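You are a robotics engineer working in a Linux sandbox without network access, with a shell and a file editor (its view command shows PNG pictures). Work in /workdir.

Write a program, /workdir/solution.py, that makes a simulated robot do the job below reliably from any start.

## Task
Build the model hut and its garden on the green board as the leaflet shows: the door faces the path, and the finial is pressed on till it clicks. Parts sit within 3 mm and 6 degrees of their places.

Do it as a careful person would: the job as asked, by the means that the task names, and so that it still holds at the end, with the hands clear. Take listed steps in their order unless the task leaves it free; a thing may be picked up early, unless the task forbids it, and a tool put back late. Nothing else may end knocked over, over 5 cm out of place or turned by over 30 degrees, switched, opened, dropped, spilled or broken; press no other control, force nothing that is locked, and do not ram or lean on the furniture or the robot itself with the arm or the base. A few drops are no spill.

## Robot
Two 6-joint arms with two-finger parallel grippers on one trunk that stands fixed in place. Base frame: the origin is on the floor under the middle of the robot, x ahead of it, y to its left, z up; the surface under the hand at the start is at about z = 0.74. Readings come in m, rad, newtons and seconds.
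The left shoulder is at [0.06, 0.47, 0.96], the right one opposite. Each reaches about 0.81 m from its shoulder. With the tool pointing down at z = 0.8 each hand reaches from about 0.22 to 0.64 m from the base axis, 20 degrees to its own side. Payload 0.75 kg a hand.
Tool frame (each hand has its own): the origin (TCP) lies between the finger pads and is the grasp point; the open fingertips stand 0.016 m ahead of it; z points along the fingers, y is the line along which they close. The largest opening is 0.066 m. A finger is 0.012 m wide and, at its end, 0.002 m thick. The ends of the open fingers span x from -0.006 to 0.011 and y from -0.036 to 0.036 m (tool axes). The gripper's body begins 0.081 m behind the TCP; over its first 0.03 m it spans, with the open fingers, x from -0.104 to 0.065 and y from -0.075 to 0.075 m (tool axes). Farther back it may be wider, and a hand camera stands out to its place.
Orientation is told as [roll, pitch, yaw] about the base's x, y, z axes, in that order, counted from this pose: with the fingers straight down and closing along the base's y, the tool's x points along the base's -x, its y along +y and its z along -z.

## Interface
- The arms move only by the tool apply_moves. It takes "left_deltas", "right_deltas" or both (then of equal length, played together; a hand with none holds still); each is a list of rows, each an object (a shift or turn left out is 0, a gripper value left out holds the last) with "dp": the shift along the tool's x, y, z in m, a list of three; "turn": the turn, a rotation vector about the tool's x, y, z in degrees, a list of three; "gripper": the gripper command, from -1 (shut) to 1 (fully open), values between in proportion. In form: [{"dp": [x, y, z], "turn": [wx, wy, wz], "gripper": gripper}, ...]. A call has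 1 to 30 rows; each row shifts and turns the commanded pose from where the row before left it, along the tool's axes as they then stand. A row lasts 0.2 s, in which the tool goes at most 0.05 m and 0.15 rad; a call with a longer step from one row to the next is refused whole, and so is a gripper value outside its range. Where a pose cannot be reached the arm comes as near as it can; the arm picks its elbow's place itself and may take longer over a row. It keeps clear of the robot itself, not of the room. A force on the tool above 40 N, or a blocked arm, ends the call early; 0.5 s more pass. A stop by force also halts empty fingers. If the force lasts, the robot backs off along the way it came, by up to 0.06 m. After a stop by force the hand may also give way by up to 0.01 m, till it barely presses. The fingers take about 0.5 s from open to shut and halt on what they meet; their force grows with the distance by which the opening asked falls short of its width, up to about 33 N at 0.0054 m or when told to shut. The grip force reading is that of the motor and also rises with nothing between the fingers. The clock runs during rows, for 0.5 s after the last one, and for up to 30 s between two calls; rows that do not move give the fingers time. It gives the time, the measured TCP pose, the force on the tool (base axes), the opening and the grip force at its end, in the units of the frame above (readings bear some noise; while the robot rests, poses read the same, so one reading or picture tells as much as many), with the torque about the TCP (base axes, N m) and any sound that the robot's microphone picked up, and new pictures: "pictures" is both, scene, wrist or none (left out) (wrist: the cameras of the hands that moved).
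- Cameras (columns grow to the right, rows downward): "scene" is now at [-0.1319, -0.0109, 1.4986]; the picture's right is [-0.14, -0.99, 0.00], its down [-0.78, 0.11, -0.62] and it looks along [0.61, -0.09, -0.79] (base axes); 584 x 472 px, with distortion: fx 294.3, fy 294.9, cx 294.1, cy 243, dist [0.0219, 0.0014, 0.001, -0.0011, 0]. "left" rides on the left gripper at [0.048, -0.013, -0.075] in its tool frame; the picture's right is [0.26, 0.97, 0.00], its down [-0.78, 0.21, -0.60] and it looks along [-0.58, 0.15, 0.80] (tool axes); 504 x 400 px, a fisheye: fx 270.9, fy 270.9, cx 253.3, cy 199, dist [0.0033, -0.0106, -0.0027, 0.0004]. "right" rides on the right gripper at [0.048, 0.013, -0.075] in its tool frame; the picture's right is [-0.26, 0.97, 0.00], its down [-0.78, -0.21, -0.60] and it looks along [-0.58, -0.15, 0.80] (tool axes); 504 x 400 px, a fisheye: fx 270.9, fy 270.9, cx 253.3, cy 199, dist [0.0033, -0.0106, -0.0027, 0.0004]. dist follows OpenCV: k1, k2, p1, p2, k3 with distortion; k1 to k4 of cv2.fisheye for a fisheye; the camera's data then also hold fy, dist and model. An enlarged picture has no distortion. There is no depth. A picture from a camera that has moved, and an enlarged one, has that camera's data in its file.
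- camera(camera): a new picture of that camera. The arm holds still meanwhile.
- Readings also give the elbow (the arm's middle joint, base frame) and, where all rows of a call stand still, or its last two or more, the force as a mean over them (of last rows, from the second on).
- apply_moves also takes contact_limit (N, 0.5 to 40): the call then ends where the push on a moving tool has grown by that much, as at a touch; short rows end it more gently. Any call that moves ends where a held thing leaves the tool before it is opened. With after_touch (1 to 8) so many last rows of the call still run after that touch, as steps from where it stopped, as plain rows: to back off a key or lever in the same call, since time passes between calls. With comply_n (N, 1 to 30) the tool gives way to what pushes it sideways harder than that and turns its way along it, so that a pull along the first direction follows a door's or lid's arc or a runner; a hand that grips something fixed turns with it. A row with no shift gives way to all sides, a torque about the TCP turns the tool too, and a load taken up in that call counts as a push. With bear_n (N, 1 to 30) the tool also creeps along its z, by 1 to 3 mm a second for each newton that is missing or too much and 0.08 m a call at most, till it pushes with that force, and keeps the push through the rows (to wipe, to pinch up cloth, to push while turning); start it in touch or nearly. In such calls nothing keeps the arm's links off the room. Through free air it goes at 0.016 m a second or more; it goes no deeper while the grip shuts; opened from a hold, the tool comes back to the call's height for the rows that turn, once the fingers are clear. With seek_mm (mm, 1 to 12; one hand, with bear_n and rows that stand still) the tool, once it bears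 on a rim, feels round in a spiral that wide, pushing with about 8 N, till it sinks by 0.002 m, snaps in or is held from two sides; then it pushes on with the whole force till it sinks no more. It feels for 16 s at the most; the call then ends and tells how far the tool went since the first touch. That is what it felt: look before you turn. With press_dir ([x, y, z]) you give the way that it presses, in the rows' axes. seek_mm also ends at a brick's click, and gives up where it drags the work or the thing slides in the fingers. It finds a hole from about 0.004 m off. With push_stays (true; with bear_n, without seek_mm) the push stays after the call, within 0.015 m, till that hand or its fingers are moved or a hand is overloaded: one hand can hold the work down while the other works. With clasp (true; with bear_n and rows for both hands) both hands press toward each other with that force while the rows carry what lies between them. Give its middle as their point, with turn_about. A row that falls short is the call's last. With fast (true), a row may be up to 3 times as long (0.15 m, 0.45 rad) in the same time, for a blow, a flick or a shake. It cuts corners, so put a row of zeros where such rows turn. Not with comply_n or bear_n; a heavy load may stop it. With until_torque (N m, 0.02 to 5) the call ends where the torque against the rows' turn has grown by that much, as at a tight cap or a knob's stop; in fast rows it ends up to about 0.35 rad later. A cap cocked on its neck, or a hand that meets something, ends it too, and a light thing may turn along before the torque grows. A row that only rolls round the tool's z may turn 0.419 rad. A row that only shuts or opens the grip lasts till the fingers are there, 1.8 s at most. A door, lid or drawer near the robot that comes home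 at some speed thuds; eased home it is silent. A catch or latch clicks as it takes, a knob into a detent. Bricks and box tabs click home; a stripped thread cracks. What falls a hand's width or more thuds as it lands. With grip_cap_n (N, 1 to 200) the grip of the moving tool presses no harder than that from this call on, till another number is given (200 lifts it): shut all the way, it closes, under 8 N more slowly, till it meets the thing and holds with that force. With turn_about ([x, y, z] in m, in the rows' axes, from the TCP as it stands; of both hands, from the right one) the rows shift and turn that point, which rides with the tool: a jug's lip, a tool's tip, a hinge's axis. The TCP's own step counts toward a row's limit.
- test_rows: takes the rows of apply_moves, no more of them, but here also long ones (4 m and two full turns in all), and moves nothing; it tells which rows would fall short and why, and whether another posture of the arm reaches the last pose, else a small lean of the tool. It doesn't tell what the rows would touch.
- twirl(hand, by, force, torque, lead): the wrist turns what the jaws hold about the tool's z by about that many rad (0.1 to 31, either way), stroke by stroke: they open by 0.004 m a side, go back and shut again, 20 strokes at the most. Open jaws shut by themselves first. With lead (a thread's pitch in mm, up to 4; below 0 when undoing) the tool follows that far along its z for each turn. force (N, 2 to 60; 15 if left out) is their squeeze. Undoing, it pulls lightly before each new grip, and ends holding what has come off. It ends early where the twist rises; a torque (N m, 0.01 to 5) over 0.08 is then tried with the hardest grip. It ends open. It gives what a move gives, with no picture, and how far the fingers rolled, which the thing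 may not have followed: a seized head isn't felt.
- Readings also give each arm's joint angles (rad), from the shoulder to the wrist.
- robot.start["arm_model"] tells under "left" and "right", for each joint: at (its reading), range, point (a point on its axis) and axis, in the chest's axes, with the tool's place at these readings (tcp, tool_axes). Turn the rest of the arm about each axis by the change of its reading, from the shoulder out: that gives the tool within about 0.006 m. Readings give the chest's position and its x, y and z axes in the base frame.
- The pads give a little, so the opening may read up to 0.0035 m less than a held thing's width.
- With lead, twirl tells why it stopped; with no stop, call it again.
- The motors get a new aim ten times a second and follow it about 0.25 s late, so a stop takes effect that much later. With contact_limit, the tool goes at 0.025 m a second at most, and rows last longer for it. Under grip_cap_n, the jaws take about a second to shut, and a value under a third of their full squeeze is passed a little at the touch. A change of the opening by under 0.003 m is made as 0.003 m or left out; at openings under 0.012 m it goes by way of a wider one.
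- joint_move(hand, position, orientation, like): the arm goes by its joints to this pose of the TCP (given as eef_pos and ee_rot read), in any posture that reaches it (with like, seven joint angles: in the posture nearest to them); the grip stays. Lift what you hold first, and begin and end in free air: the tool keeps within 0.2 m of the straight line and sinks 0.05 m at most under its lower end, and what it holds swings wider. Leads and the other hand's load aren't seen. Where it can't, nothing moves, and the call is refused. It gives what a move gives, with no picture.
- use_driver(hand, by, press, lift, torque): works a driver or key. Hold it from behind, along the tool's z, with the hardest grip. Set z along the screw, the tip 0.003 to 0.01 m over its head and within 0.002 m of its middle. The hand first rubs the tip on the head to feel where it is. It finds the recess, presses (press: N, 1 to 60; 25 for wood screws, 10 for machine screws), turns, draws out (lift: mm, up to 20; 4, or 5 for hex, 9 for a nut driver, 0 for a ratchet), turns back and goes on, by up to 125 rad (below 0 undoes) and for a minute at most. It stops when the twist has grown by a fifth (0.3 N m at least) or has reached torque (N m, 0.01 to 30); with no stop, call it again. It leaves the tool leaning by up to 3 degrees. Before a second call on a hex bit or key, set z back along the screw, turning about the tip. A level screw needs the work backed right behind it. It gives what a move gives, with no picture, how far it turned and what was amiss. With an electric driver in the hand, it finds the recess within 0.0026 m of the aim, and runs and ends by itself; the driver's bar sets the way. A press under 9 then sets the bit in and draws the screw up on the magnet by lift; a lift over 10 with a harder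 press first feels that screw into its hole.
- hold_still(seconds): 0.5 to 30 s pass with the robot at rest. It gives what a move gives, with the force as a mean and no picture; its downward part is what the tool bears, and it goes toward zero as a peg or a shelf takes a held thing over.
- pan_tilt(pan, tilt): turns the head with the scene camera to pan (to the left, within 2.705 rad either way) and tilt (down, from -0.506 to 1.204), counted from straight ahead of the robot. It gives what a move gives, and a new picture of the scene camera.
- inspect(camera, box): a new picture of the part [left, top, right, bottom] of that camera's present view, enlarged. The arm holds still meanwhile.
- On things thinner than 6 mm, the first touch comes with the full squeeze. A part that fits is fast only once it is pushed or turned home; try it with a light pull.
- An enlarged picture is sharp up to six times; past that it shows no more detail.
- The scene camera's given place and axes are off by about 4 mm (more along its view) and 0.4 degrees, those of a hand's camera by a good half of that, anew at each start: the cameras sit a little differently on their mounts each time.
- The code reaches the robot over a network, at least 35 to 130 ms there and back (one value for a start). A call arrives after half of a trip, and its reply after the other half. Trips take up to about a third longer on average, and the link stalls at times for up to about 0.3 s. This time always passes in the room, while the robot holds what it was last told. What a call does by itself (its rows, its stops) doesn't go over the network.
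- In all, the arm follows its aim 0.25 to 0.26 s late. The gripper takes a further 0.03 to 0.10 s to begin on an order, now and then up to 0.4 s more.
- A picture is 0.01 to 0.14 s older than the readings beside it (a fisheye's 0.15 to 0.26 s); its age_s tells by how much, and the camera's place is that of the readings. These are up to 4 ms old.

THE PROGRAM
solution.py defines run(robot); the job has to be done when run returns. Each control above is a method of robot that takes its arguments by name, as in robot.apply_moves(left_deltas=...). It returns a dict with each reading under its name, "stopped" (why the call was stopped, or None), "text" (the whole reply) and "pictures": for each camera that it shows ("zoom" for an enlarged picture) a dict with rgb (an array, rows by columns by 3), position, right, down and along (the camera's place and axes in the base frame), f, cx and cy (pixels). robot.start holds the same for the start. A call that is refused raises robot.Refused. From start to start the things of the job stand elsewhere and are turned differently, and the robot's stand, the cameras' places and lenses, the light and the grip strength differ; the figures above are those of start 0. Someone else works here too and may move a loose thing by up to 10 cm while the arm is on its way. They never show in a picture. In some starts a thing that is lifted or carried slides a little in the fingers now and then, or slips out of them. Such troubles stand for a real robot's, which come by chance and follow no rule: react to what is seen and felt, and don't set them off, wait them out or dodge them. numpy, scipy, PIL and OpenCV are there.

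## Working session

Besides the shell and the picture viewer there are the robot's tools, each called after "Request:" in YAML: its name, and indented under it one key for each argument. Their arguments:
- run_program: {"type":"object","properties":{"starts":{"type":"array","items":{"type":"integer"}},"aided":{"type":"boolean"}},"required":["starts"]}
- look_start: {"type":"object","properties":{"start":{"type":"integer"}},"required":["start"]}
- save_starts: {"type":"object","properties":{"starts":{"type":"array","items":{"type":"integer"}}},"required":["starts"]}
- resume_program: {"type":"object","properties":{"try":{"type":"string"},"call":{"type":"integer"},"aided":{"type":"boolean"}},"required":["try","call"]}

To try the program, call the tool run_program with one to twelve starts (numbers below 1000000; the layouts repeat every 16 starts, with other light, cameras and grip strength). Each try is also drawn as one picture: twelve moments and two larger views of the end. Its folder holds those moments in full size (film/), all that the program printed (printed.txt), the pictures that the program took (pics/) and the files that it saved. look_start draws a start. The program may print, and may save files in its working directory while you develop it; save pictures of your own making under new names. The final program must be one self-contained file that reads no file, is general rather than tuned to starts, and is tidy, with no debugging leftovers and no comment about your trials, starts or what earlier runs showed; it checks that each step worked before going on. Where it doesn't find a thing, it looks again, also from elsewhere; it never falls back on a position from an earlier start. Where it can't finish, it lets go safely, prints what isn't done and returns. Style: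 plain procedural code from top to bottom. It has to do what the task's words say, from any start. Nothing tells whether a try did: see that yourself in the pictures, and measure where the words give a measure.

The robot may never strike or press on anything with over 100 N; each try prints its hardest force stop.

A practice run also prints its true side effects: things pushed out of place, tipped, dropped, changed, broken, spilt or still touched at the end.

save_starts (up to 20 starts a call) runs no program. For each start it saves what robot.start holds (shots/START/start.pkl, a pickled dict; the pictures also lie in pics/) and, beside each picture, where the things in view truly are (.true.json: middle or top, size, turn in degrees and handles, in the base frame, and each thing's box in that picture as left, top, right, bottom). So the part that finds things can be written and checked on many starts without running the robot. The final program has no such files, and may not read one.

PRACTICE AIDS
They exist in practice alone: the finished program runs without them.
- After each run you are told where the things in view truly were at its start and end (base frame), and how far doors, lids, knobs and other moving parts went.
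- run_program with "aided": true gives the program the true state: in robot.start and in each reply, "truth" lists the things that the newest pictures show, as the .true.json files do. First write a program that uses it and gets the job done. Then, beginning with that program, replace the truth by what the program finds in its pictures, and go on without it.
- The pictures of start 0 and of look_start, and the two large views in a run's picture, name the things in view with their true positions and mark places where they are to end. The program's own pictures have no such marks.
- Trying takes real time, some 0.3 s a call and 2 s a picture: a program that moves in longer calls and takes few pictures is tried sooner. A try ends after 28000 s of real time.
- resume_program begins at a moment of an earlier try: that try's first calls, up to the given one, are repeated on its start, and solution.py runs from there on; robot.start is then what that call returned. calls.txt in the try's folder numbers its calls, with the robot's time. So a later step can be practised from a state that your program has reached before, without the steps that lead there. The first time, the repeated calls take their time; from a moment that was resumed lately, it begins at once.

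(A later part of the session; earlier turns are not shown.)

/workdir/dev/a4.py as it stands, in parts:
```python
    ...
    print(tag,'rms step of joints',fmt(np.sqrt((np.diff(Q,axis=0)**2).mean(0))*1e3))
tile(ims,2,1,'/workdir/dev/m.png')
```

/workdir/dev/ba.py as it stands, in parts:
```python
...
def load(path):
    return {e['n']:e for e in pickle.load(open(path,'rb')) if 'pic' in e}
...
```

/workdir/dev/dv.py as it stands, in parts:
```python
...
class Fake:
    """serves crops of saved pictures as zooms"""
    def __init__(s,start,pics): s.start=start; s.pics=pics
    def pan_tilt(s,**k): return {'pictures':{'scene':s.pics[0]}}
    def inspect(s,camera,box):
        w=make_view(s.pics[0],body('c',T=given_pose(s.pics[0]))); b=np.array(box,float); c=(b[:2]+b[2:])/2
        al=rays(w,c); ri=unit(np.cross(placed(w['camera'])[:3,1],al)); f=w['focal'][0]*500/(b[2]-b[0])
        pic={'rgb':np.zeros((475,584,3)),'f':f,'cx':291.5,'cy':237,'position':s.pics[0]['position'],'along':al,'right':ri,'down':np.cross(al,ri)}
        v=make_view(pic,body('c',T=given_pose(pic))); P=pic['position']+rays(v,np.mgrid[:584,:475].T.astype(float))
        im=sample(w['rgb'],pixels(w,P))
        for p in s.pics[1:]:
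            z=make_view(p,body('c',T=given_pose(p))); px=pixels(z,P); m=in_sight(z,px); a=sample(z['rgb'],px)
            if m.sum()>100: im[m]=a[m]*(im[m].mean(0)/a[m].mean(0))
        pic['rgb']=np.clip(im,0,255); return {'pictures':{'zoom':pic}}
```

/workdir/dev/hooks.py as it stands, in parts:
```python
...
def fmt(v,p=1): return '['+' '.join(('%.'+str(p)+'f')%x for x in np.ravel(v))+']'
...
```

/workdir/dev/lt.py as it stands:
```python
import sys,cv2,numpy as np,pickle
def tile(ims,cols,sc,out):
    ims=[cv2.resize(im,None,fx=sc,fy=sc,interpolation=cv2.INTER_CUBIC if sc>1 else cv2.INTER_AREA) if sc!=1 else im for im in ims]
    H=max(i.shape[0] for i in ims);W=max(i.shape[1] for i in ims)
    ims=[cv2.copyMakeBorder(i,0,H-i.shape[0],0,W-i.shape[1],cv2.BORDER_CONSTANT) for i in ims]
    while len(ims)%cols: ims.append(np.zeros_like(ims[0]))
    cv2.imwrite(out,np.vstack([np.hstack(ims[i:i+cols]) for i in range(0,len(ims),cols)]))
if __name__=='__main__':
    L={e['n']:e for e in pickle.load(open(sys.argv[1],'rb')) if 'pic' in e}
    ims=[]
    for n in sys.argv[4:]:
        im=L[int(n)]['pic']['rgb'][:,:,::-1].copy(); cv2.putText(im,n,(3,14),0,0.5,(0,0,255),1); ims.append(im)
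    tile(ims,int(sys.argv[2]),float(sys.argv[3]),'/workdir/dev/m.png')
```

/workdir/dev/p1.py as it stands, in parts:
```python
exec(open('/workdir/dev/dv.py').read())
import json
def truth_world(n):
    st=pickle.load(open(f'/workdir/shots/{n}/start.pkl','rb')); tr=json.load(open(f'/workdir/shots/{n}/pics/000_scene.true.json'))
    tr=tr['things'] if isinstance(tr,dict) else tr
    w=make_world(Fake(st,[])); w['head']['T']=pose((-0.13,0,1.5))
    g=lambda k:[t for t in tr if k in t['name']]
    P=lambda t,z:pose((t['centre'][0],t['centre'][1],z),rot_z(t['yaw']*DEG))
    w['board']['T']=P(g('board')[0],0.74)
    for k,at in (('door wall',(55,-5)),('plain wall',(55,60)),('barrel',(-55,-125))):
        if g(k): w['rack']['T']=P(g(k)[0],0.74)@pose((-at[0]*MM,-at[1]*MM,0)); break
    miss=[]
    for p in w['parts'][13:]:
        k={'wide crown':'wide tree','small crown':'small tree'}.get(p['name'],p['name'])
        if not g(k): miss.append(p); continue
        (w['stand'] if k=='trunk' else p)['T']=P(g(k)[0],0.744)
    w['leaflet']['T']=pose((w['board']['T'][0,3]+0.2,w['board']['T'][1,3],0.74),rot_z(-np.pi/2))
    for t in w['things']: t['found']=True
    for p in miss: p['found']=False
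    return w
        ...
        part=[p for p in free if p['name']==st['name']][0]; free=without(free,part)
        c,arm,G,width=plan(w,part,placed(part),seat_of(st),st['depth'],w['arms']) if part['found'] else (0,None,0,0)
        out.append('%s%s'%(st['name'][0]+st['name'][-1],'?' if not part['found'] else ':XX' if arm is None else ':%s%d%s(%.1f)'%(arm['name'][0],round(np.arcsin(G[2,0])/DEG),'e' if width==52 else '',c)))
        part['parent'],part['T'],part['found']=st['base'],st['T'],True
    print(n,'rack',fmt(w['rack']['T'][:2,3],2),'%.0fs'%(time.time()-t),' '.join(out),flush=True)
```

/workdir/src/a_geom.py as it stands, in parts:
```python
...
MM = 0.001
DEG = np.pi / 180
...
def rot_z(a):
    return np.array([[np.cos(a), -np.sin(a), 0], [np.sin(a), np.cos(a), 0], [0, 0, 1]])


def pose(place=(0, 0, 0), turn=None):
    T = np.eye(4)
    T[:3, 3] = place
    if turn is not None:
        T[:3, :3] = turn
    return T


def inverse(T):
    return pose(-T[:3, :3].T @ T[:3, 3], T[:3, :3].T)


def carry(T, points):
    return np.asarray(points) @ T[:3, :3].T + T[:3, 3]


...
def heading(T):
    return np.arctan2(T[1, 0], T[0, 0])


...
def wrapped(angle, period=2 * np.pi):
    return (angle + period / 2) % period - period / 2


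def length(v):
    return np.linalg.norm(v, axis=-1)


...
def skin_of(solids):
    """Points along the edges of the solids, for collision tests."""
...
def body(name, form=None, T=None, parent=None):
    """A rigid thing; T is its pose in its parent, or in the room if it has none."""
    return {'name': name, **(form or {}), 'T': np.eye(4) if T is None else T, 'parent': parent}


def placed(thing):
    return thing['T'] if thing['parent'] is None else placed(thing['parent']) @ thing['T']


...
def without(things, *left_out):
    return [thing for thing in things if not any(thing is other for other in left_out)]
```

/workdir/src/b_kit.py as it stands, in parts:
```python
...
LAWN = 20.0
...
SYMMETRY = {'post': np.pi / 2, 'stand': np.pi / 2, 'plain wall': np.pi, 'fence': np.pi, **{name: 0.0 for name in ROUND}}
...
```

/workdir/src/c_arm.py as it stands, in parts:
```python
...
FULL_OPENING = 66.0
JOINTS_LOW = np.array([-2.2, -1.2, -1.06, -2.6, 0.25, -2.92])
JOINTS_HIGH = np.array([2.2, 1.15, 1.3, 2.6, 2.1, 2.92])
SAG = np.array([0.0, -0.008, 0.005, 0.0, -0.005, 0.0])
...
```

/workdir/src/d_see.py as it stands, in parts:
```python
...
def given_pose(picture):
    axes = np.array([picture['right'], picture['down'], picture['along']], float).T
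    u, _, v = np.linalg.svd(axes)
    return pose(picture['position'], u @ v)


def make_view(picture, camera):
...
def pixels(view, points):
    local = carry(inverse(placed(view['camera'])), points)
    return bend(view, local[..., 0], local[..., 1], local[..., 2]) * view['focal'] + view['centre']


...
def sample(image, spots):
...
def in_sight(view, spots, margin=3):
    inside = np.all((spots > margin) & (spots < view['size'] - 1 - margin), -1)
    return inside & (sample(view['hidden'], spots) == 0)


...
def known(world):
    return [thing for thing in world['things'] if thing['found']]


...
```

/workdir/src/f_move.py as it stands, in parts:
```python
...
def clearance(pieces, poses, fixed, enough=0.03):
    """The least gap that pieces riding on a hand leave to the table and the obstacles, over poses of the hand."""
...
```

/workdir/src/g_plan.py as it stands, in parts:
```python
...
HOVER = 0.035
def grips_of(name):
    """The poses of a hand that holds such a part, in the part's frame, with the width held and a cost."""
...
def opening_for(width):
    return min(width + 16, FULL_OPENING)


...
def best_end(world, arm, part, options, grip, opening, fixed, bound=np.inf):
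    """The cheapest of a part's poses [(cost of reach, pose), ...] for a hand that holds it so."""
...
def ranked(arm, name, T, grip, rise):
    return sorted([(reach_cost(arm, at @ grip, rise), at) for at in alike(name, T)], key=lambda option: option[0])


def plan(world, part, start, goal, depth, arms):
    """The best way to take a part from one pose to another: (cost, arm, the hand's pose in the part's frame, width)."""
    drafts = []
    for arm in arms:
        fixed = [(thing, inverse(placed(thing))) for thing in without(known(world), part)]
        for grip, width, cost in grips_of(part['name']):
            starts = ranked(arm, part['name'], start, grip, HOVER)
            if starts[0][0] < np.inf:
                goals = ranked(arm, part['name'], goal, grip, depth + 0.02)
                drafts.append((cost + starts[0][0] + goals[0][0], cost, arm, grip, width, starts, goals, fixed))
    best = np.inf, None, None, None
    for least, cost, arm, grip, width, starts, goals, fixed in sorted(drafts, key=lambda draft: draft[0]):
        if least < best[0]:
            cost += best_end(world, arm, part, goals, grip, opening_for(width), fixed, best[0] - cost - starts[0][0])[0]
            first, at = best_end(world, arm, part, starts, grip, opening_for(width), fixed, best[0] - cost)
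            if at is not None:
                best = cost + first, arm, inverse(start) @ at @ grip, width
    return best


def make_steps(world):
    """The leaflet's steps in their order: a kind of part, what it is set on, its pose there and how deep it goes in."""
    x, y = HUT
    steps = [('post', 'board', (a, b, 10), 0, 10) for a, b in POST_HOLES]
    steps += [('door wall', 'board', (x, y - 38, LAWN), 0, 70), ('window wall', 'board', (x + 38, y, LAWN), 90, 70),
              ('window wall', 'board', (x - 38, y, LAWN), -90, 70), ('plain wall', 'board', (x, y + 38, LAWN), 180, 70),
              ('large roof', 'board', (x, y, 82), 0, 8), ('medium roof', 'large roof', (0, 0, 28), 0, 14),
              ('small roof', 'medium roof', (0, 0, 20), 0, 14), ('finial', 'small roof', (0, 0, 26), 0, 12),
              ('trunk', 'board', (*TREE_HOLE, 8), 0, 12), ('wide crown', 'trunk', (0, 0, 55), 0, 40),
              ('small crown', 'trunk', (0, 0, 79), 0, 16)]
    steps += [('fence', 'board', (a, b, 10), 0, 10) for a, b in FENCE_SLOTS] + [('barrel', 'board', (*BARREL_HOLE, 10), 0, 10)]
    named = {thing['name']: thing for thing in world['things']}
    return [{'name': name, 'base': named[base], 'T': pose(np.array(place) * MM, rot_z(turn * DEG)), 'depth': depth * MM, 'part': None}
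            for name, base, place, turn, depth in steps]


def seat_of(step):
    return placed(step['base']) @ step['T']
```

```bash
cd /workdir; python3 -c "
import pickle
st=pickle.load(open('shots/0/start.pkl','rb')); m=st['arm_model']['left']; print(m['range'],m['at'])"
python3 - <<'E'
s=open('/workdir/src/g_plan.py').read()
s=s.replace("""            first, at = best_end(world, arm, part, starts, grip, opening_for(width), fixed, best[0] - cost)
            if at is not None:
                best = cost + first, arm, inverse(start) @ at @ grip, width
    return best
""","""            if cost < np.inf:
                first, at = best_end(world, arm, part, starts, grip, opening_for(width), fixed, best[0] - cost)
                best = best if at is None else (cost + first, arm, inverse(start) @ at @ grip, width)
    return best


def lawn_spots(world, part):
    """Poses in which a part can stand free on the lawn; those that both arms reach best come first."""
    board = world['board']
    others = [(thing, inverse(placed(thing))) for thing in without(known(world), part, board)]
    holes = np.concatenate([skin_of([solid]) for solid in board['solids'] if solid['stuff'] == 'hole'])[:, :2]
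    foot = part['skin'][part['skin'][:, 2] < part['skin'][:, 2].min() + 1.5 * MM]
    foot = np.concatenate([foot, foot / 2]) * min(1.0, 0.035 / length(foot).max())
    period = SYMMETRY.get(part['name'], 2 * np.pi)
    spots = []
    for x in range(-120, 121, 10):
        for y in range(-90, 91, 10):
            for turn in np.arange(0, period + 0.01 * (period == 0), np.pi / 6):
                spot = pose(np.array([x, y, LAWN]) * MM, rot_z(turn))
                sole = carry(spot, foot)[:, :2]
                firm = 'roof' in part['name'] or length(sole[:, None] - holes).min() > 7 * MM
                if firm and np.all(np.abs(sole) < (0.126, 0.096)):
                    T = placed(board) @ spot
                    spots.append((max(length(T[:3, 3] - arm['shoulder']) for arm in world['arms']), spot))
    for _, spot in sorted(spots, key=lambda spot: spot[0]):
        if clearance([(part, np.eye(4))], [placed(board) @ spot], others, 0.015) > 0.01:
            yield spot


def plan_via(world, part, goal, depth, bound):
    """A spot on the lawn where one hand leaves a part for the other, with the plan to bring it there."""
    best, tried = (bound, None, None), []
    for spot in lawn_spots(world, part):
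        if all(length((spot - other)[:2, 3]) > 0.025 or abs(wrapped(heading(spot) - heading(other))) > 0.4 for other in tried):
            tried.append(spot)
            T = placed(world['board']) @ spot
            second = plan(world, part, T, goal, depth, best[0] - 0.3)
            first = plan(world, part, placed(part), T, 0.0, best[0] - second[0]) if second[1] else second
            if first[1] is not None:
                best = first[0] + second[0], spot, first
            if len(tried) >= (12 if best[1] is not None else 60):
                break
    return best[1:]
""")
s=s.replace("def plan(world, part, start, goal, depth, arms):","def plan(world, part, start, goal, depth, bound=np.inf):")
s=s.replace("""    drafts = []
    for arm in arms:
        fixed = [(thing, inverse(placed(thing))) for thing in without(known(world), part)]
""","""    drafts = []
    fixed = [(thing, inverse(placed(thing))) for thing in without(known(world), part)]
    for arm in world['arms']:
""").replace("starts, goals, fixed))\n    best = np.inf, None, None, None","starts, goals))\n    best = bound, None, None, None").replace("width, starts, goals, fixed in sorted","width, starts, goals in sorted")
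open('/workdir/src/g_plan.py','w').write(s)
s=open('/workdir/dev/p1.py').read()
a=s.index("        c,arm,G,width=plan"); b=s.index("        part['parent'],part['T'],part['found']")
s=s[:a]+'''        d=lambda c,arm,G,width:'XX' if arm is None else '%s%d%s(%.1f)'%(arm['name'][0],round(np.arcsin(G[2,0])/DEG),'e' if width==52 else '',c)
        if part['found']:
            p=plan(w,part,placed(part),seat_of(st),st['depth']); txt=d(*p)
            if p[0]>2.5:
                spot,first=plan_via(w,part,seat_of(st),st['depth'],p[0]-0.5)
                if spot is not None: txt+='>'+d(*first)+'@%d,%d'%tuple(spot[:2,3]*1e3)+d(*plan(w,part,placed(w['board'])@spot,seat_of(st),st['depth']))
                out.append(st['name'][0]+st['name'][-1]+':'+txt)
'''+s[b:]
open('/workdir/dev/p1.py','w').write(s)
E
export OMP_NUM_THREADS=1; (python3 dev/p1.py 0 1 2 3 4 5 6 7 8 > /tmp/a.txt 2>&1 &  python3 dev/p1.py 9 10 11 12 13 14 15 > /tmp/b.txt 2>&1; wait); cat /tmp/a.txt /tmp/b.txt
```

```text
[[-3.05433, 3.05433], [-1.81514, 1.22173], [0.0, 0.0], [0.03491, 3.10669], [-3.05433, 3.05433], [-1.8326, 2.19911], [-3.05433, 3.05433]] [1.04859, 0.20892, 0.0, 1.2706, 0.00105, 1.67866, 1.04458]
/workdir/src/g_plan.py:81: RuntimeWarning: invalid value encountered in scalar subtract
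  first, at = best_end(world, arm, part, starts, grip, opening_for(width), fixed, best[0] - cost)
0 rack [0.40 0.26] 5s pt:l0(0.5) pt:l-24(0.9) pt:l-24(1.1) pt:l42(3.0) dl:l-18(0.6) wl:XX wl:l-18(0.7) pl:l-30(1.1) lf:r-12(0.5) mf:r-18(0.8) sf:r-18(0.5) fl:l-24(1.4) tk:r-6(0.2) wn:r-12(0.3) sn:r-6(0.5) fe:l-24(1.1) fe:XX fe:r-42(3.2) bl:XX
1 rack [0.40 0.30] 4s pt:l6(0.5) pt:l6(0.4) pt:l-18(0.8) pt:l-12(0.5) dl:l-12(0.8) wl:l-12(0.5) wl:l-12(0.5) pl:l-6(0.5) lf:r-18(0.5) mf:r-18(0.8) sf:r-24(0.7) fl:l-12(0.5) tk:XX wn:XX sn:XX fe:l-24(1.5) fe:XX fe:XX bl:XX
2 rack [0.40 0.35] 5s pt:l-18(0.3) pt:l6(0.4) pt:l0(0.4) pt:l-12(0.6) dl:l-12(0.5) wl:l-12(0.3) wl:l-12(0.4) pl:l-6(0.4) lf:r-30(1.3) mf:r-36(1.3) sf:r-36(1.2) fl:l-6(0.5) tk:r-30(0.8) wn:r-12(0.8) sn:r-12(0.9) fe:l-24(1.1) fe:l18e(1.6) fe:l-12(1.1) bl:l-24(1.9)
3 rack [0.40 0.26] 6s pt:l6(0.4) pt:l-6(0.6) pt:l-12(0.8) pt:l-30(1.2) dl:l-6(0.6) wl:l-36(2.0) wl:l-6(0.4) pl:l-18(0.7) lf:r0(0.3) mf:r-18(0.5) sf:r-6(0.3) fl:l-24(1.0) tk:r-12(0.2) wn:r-12(0.3) sn:r0(0.5) fe:l-12e(1.2) fe:l-24e(2.3) fe:XX bl:XX
4 rack [0.40 0.35] 5s pt:l-18(0.3) pt:l6(0.5) pt:l0(0.4) pt:l-18(0.8) dl:l-12(0.5) wl:l-12(0.4) wl:l-12(0.4) pl:l-12(0.5) lf:r-30(1.0) mf:r-30(1.1) sf:r-30(1.0) fl:l-6(0.5) tk:r-24(0.7) wn:r-12(0.7) sn:r-6(0.7) fe:l-24(1.1) fe:l18e(1.5) fe:l-18(1.2) bl:l-36(2.2)
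5 rack [0.40 0.35] 6s pt:l-12(0.6) pt:l-30(1.5) pt:l6(0.4) pt:l-12(0.7) dl:l-6(0.7) wl:l-12(0.5) wl:l-24(0.9) pl:l-24(1.2) lf:r-24(0.8) mf:r-24(1.0) sf:r-30(0.9) fl:l-12(1.0) tk:r0(0.5) wn:r0(0.4) sn:r-6(0.5) fe:l12e(1.1) fe:l18e(1.0) fe:l-12(0.7) bl:l-18(1.0)
6 rack [0.49 0.30] 6s pt:l-18(0.8) pt:l42(2.9) pt:l-6(0.6) pt:l-18(1.2) dl:l-12(0.5) wl:l-18(0.6) wl:l-30(1.0) pl:l-42(2.9) lf:r-24(0.7) mf:r-24(0.8) sf:r-24(0.7) fl:l18(1.3) tk:r-6(0.4) wn:r0(0.3) sn:r-6(0.5) fe:l12e(1.2) fe:l-12e(1.3) fe:l-18(0.6) bl:l-18(1.0)
7 rack [0.49 0.30] 3s pt:l-6(0.5) pt:l-24(1.3) pt:l-30(1.2) pt:XX dl:l-18(0.7) wl:l-42(2.4) wl:l-18(1.0) pl:l-48(3.1) lf:r-36(1.5) mf:r-36(1.3) sf:r-36(1.3) fl:l-24(1.4) tk:r-18(1.1) wn:r-18(0.8) sn:r-18(1.1) fe:l-24(0.8) fe:l-18e(1.8) fe:XX bl:XX
8 rack [0.45 0.36] 4s pt:l-18(0.4) pt:l-18(0.4) pt:l0(0.5) pt:l-12(0.5) dl:l0(0.6) wl:l-6(0.4) wl:l-12(0.5) pl:l-12(0.4) lf:r-24(0.9) mf:r-30(1.1) sf:r-30(0.9) fl:l0(0.5) tk:XX wn:XX sn:XX fe:l-18(1.2) fe:XX fe:XX bl:XX
/workdir/src/g_plan.py:81: RuntimeWarning: invalid value encountered in scalar subtract
  first, at = best_end(world, arm, part, starts, grip, opening_for(width), fixed, best[0] - cost)
9 rack [0.40 0.20] 5s pt:l-24(1.0) pt:l-18(0.6) pt:XX pt:l-30(1.4) dl:r-48(2.6) wl:XX wl:l-18(0.7) pl:l-18(1.0) lf:r0(0.3) mf:r-18(0.4) sf:r0(0.3) fl:r-36(1.4) tk:r-24(0.8) wn:r-18(0.8) sn:r-12(0.8) fe:XX fe:XX fe:r-24(1.2) bl:XX
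10 rack [0.45 0.30] 3s pt:l-18(0.9) pt:l0(0.3) pt:l-24(1.0) pt:l0(0.4) dl:XX wl:l-18(0.6) wl:l-12(0.6) pl:l-6(0.4) lf:r-12(0.5) mf:r-18(0.7) sf:r-18(0.5) fl:l-12(0.9) tk:XX wn:XX sn:XX fe:XX fe:XX fe:XX bl:XX
11 rack [0.40 0.35] 6s pt:l-18(0.8) pt:l-30(1.4) pt:l6(0.4) pt:l-12(0.7) dl:l-12(0.7) wl:l-6(0.5) wl:l-36(1.5) pl:l-18(1.1) lf:r-12(0.5) mf:r-12(0.7) sf:r-18(0.5) fl:l-12(1.0) tk:r-12(0.7) wn:r-6(0.6) sn:r-12(0.5) fe:l24e(1.6) fe:l18e(0.9) fe:l-6(0.9) bl:l-18(1.0)
12 rack [0.45 0.40] 4s pt:l-12(0.3) pt:l-6(0.5) pt:l0(0.4) pt:l-24(0.9) dl:l-6(0.4) wl:l-18(0.6) wl:l0(0.5) pl:l-18(0.6) lf:XX mf:l-36(1.6) sf:XX fl:l-12(0.5) tk:r-48(2.5) wn:r-42(2.0) sn:r-42(2.5) fe:l-24(0.9) fe:l18e(1.6) fe:l-12(0.7) bl:l-36(1.9)
13 rack [0.40 0.20] 6s pt:l-6(0.7) pt:l-24(0.9) pt:l-30(1.2) pt:l48(4.3) dl:l-18(0.6) wl:XX wl:l-18(0.8) pl:l-36(1.3) lf:r0(0.3) mf:r0(0.5) sf:r-6(0.3) fl:r-36(1.5) tk:r-12(0.2) wn:r-12(0.3) sn:r-6(0.4) fe:l-12e(1.0) fe:XX fe:r-24(1.6) bl:XX
14 rack [0.40 0.35] 6s pt:l-18(0.3) pt:l6(0.4) pt:l6(0.4) pt:l0(0.4) dl:l-12(0.6) wl:l-12(0.4) wl:l-18(0.4) pl:l-12(0.4) lf:r-24(1.0) mf:r-30(1.1) sf:r-30(0.9) fl:l-6(0.5) tk:r-18(0.5) wn:r-6(0.6) sn:r-12(0.5) fe:l12e(1.2) fe:l-18(1.5) fe:l0(1.1) bl:l-12(0.9)
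15 rack [0.49 0.40] 3s pt:l0(0.4) pt:l-12(0.3) pt:l-12(0.6) pt:l-6(0.4) dl:l-12(0.3) wl:l-6(0.4) wl:l-12(0.5) pl:l-12(0.3) lf:r-42(2.1) mf:r-48(2.0) sf:r-48(1.8) fl:l-12(0.5) tk:XX wn:XX sn:XX fe:l-24(1.2) fe:XX fe:XX bl:XX  File "<stdin>", line 6
    ""","""            if cost < np.inf:
        ^^^^^^^^^^^^^^^^^^^^^^^^^^^^^^^^
SyntaxError: invalid syntax. Perhaps you forgot a comma?
```

```bash
cd /workdir; python3 - <<'E'
s=open('/workdir/src/g_plan.py').read()
a=s.index('def plan('); b=s.index('def make_steps')
s=s[:a]+'''def plan(world, part, start, goal, depth, bound=np.inf):
    """The best way to take a part from one pose to another: (cost, arm, the hand's pose in the part's frame, width)."""
    drafts = []
    fixed = [(thing, inverse(placed(thing))) for thing in without(known(world), part)]
    for arm in world['arms']:
        for grip, width, cost in grips_of(part['name']):
            goals = ranked(arm, part['name'], goal, grip, depth + 0.02)
            if goals[0][0] < np.inf:
                starts = ranked(arm, part['name'], start, grip, HOVER)
                drafts.append((cost + starts[0][0] + goals[0][0], cost, arm, grip, width, starts, goals))
    best = bound, None, None, None
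    for least, cost, arm, grip, width, starts, goals in sorted(drafts, key=lambda draft: draft[0]):
        if least < best[0]:
            cost += best_end(world, arm, part, goals, grip, opening_for(width), fixed, best[0] - cost - starts[0][0])[0]
            if cost < np.inf:
                first, at = best_end(world, arm, part, starts, grip, opening_for(width), fixed, best[0] - cost)
                best = best if at is None else (cost + first, arm, inverse(start) @ at @ grip, width)
    return best


def lawn_spots(world, part):
    """Poses in which a part can stand free on the lawn; those that both arms reach best come first."""
    board = world['board']
    others = [(thing, inverse(placed(thing))) for thing in without(known(world), part, board)]
    holes = np.concatenate([skin_of([solid]) for solid in board['solids'] if solid['stuff'] == 'hole'])[:, :2]
    foot = part['skin'][part['skin'][:, 2] < part['skin'][:, 2].min() + 1.5 * MM] * (1, 1, 0)
    foot = np.concatenate([foot, foot / 2]) * min(1.0, 0.035 / length(foot).max())
    period = SYMMETRY.get(part['name'], 2 * np.pi)
    spots = []
    for x in range(-120, 121, 10):
        for y in range(-90, 91, 10):
            for turn in np.arange(0, period - 0.01, np.pi / 6) if period else [0.0]:
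                spot = pose(np.array([x, y, LAWN]) * MM, rot_z(turn))
                sole = carry(spot, foot)[:, :2]
                firm = 'roof' in part['name'] or length(sole[:, None] - holes).min() > 6 * MM
                if firm and np.all(np.abs(sole) < (0.126, 0.096)):
                    T = placed(board) @ spot
                    spots.append((max(length(T[:3, 3] - arm['shoulder']) for arm in world['arms']), spot))
    for _, spot in sorted(spots, key=lambda spot: spot[0]):
        if clearance([(part, np.eye(4))], [placed(board) @ spot], others, 0.015) > 0.01:
            yield spot


def plan_via(world, part, goal, depth, bound):
    """A spot on the lawn where one hand leaves a part for the other, with the plan to bring it there."""
    best, tried = (bound, None, None), []
    for spot in lawn_spots(world, part):
        if all(length((spot - other)[:2, 3]) > 0.025 or abs(wrapped(heading(spot) - heading(other))) > 0.4 for other in tried):
            tried.append(spot)
            T = placed(world['board']) @ spot
            second = plan(world, part, T, goal, depth, best[0] - 0.3)
            first = plan(world, part, placed(part), T, 0.0, best[0] - second[0]) if second[1] else second
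            if first[1] is not None:
                best = first[0] + second[0], spot, first
            if len(tried) >= (12 if best[1] is not None else 60):
                break
    return best[1:]


'''+s[b:]
open('/workdir/src/g_plan.py','w').write(s)
s=open('/workdir/src/c_arm.py').read()
s=s.replace("JOINTS_LOW = np.array([-2.2, -1.2, -1.06, -2.6, 0.25, -2.92])\nJOINTS_HIGH = np.array([2.2, 1.15, 1.3, 2.6, 2.1, 2.92])","JOINTS_LOW = np.array([-2.2, -1.2, -1.12, -2.6, 0.25, -3.0])\nJOINTS_HIGH = np.array([2.2, 1.2, 1.3, 2.6, 2.17, 3.0])")
open('/workdir/src/c_arm.py','w').write(s)
s=open('/workdir/dev/p1.py').read()
a=s.index("        c,arm,G,width=plan"); b=s.index("        part['parent'],part['T'],part['found']")
s=s[:a]+'''        d=lambda c,arm,G,width:'XX' if arm is None else '%s%d%s(%.1f)'%(arm['name'][0],round(np.arcsin(G[2,0])/DEG),'e' if width==52 else '',c)
        if part['found']:
            p=plan(w,part,placed(part),seat_of(st),st['depth']); txt=d(*p)
            if p[0]>2.5:
                spot,first=plan_via(w,part,seat_of(st),st['depth'],p[0]-0.5)
                if spot is not None: txt+='>'+d(*first)+'@%d,%d'%tuple(spot[:2,3]*1e3)+d(*plan(w,part,placed(w['board'])@spot,seat_of(st),st['depth']))
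                out.append(st['name'][0]+st['name'][-1]+':'+txt)
'''+s[b:]
s=s.replace("'rack',fmt(w['rack']['T'][:2,3],2),","")
open('/workdir/dev/p1.py','w').write(s)
E
export OMP_NUM_THREADS=1; (python3 dev/p1.py 0 1 2 3 4 5 6 7 8 > /tmp/a.txt 2>&1 &  python3 dev/p1.py 9 10 11 12 13 14 15 > /tmp/b.txt 2>&1; wait); cat /tmp/a.txt /tmp/b.txt
```

```text
0 45s pt:l42(2.6)>l-6(0.4)@-20,-60r-18(0.7) wl:l-48(3.3)>l-6(0.3)@-40,-60r-6(1.0) fe:l-36e(2.5) bl:XX>l-18(0.9)@-110,-40r-30(2.6)
1 48s tk:XX>r-6(0.7)@-110,-60l-42(2.9) wn:XX sn:r-48(3.8) fe:XX>l-24e(1.4)@-110,-20r-24e(1.7) fe:XX>l-18(1.5)@-100,-50r-18(1.6) bl:XX>l-18(0.9)@-110,-40r-30(2.3)
2 6s 
3 48s fe:l-24(3.3) bl:XX>l-18(1.0)@-110,-40r-18(1.8)
4 6s 
5 6s 
6 7s 
7 16s pt:XX fe:XX>l-18(1.1)@-30,-70r-18(1.2) bl:XX>l-42(2.5)@100,-40r-12(0.8)
8 58s tk:XX>r-24(0.7)@-110,-60l-24(1.4) wn:XX sn:XX>r-24(1.9)@-110,-50l-18(2.2) fe:XX>l12e(1.7)@-90,-60r-24e(1.7) fe:XX bl:XX>l-18(1.0)@-110,-40r-42(3.3)
9 44s pt:l54(6.5)>l-6(0.3)@-110,60r-18(0.4) wl:XX>l-12(0.6)@-120,30r-6(0.4) fe:XX>l-24e(1.5)@-120,-30r-18e(2.0) fe:XX>l-24e(1.3)@-120,30r-24e(1.8) bl:XX>l-30(1.7)@-110,-40r-18(1.3)
10 51s dl:XX>l-18(0.6)@-120,60r-12(0.7) tk:XX>r-24(0.9)@-110,-30l48(4.4) wn:XX sn:XX>r-30(2.5)@-110,30l-36(3.1) fe:XX>l30e(2.4)@-120,60r-24e(1.4) fe:XX fe:XX bl:XX
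11 7s 
12 9s lf:XX>r-12(0.6)@90,-60l-12(0.6) sf:r-60(4.0)>r-18(0.6)@90,-60l-18(0.6)
13 38s pt:l48(3.2)>l0(0.5)@-50,-70r-12(0.4) wl:XX>l0(0.5)@-90,-60r-12(0.5) fe:XX>l-18e(1.0)@-90,-60r-12e(1.4) bl:XX>l-18(1.0)@-110,-40r-18(1.6)
14 7s 
15 41s tk:XX>r-24(0.9)@-110,-60l-24(1.6) wn:XX sn:XX>r-18(2.0)@-110,-50l-18(2.3) fe:XX fe:XX bl:XX
```

```bash
cd /workdir; cat > dev/t11.py <<'E'
exec(open('/workdir/dev/dv.py').read())
ims=[]
for n in map(int,sys.argv[1:]):
    st=pickle.load(open(f'/workdir/shots/{n}/start.pkl','rb')); p=st['pictures']['scene']
    v=make_view(p,body('c',T=given_pose(p)))
    g=np.mgrid[0.8:0.1:-0.002,0.65:-0.65:-0.002]; P=np.stack([g[0],g[1],0*g[0]+0.74],-1)
    im=sample(v['rgb'],pixels(v,P))[:,:,::-1].astype(np.uint8).copy()
    for x in (0.2,0.3): cv2.line(im,(0,int((0.8-x)/0.002)),(650,int((0.8-x)/0.002)),(0,0,255),1)
    cv2.putText(im,str(n),(3,20),0,0.7,(0,0,255),2); ims.append(im)
tile(ims,2,0.9,'/workdir/dev/m.png')
E
python3 dev/t11.py 1 7 8 10 15 3
```

```text
(no output)
```

View /workdir/dev/m.png

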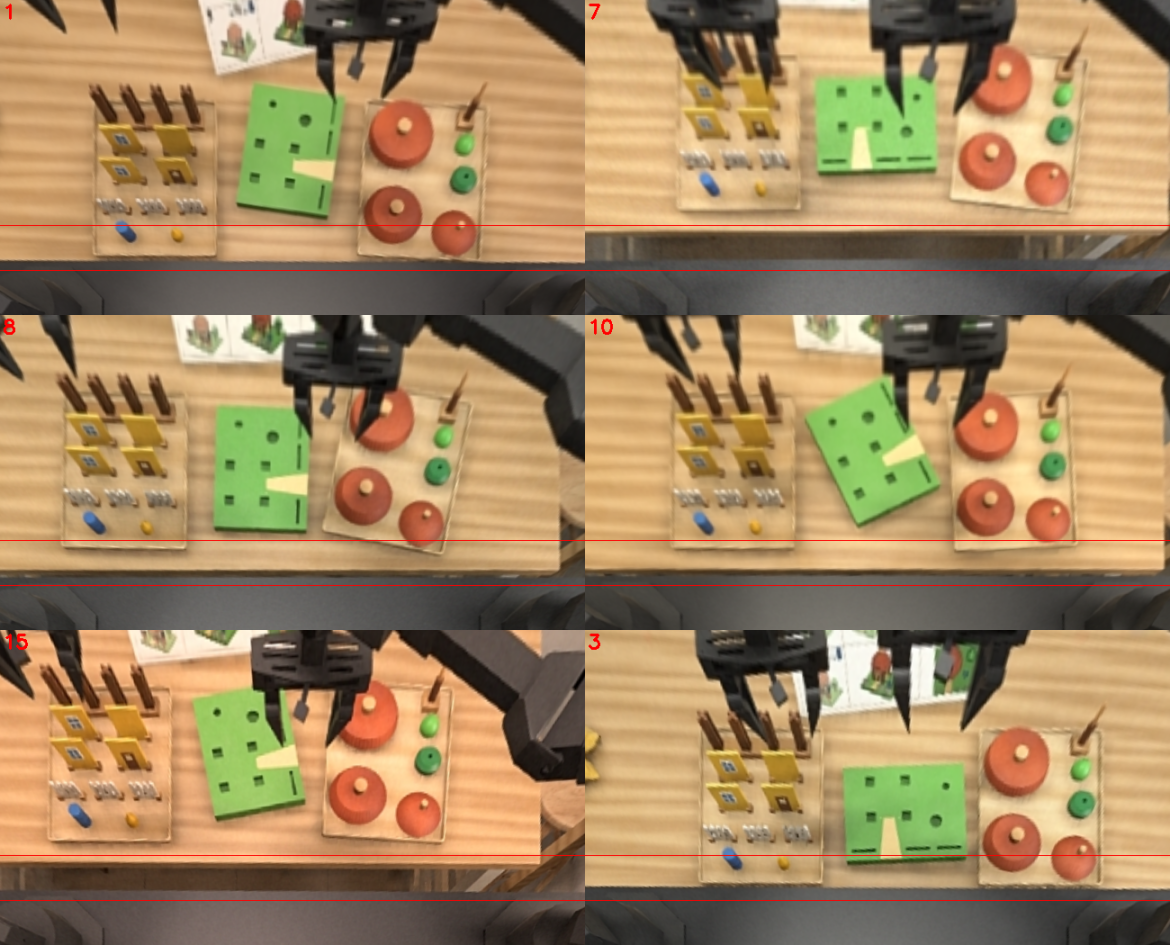

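```bash
cd /workdir; cat > dev/t12.py <<'E'
exec(open('/workdir/dev/dv.py').read())
import json
rows={}
for n in range(16):
    tr=json.load(open(f'/workdir/shots/{n}/pics/000_scene.true.json')); tr=tr['things'] if isinstance(tr,dict) else tr
    g={t['name']:t for t in tr if 'roof' in t['name'] or 'tree' in t['name']}
    if 'medium roof tier' not in g: continue
    m=g['medium roof tier']; B=inverse(pose(m['centre'],rot_z(m['yaw']*DEG)))
    for k,t in g.items(): rows.setdefault(k,[]).append(np.r_[carry(B,t['centre'])[:2]*1e3,t['yaw']-m['yaw'],t['foot_top_z'][0]*1e3])
for k,v in rows.items(): print(k,len(v),fmt(np.mean(v,0)),fmt(np.std(v,0)))
w=pickle.load(open('runs/009_start0/world.pkl','rb'))
ims=[]
def load(n):
    p=json.load(open(f'runs/009_start0/pics/{n:03d}_zoom.json')); p['rgb']=cv2.imread(f'runs/009_start0/pics/{n:03d}_zoom.png')[:,:,::-1]; return p
for F,ns in ((pose((0.395,0.255,0.748),rot_z(-np.pi/2)),[7]),(pose((0.312,-0.317,0.748),rot_z(-83*DEG))@pose((0.055,0.07,0)),[5,9,13,14,15,16])):
    g=np.mgrid[0.2:-0.2:-0.0006,-0.17:0.17:0.0006]; P=carry(F,np.stack([g[1],g[0],0*g[0]],-1)); im=np.zeros(P.shape,np.uint8)
    for n in [5]+ns:
        try: p=load(n)
        except Exception: continue
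        v=make_view(p,body('c',T=given_pose(p)@inverse(w['head']['given'])@np.eye(4) if 0 else w['head']['T']@inverse(w['head']['given'])@given_pose(p)))
        px=pixels(v,P+(0.004,0,0)); m=in_sight(v,px); im[m]=sample(v['rgb'],px)[m][:,::-1]
    for a in range(-160,161,20):
        cv2.line(im,(int((a+170)/0.6),0),(int((a+170)/0.6),12),(0,0,255)); cv2.putText(im,str(a),(int((a+170)/0.6)-10,24),0,0.33,(0,0,255))
        cv2.line(im,(int((a+170)/0.6),330),(int((a+170)/0.6),340),(0,0,255))
    for a in range(-200,201,20):
        cv2.line(im,(0,int((200-a)/0.6)),(12,int((200-a)/0.6)),(0,0,255)); cv2.putText(im,str(a),(14,int((200-a)/0.6)+3),0,0.33,(0,0,255))
        cv2.line(im,(280,int((200-a)/0.6)),(290,int((200-a)/0.6)),(0,0,255))
    ims.append(im)
tile(ims,2,1,'/workdir/dev/m.png')
E
python3 dev/t12.py
```

```text
large roof tier 16 [4.7 165.0 0.0 744.0] [0.9 0.3 0.0 0.0]
medium roof tier 16 [0.0 0.0 0.0 744.0] [0.0 0.0 0.0 0.0]
small roof tier 16 [136.1 -32.7 0.0 744.0] [0.5 0.9 0.0 0.0]
tree trunk 16 [144.6 210.3 0.0 744.0] [1.1 0.9 0.0 0.0]
wide tree crown 16 [145.9 77.3 0.0 744.0] [0.4 0.9 0.0 0.0]
small tree crown 16 [144.8 153.4 0.0 744.0] [0.9 0.8 0.0 0.0]
```

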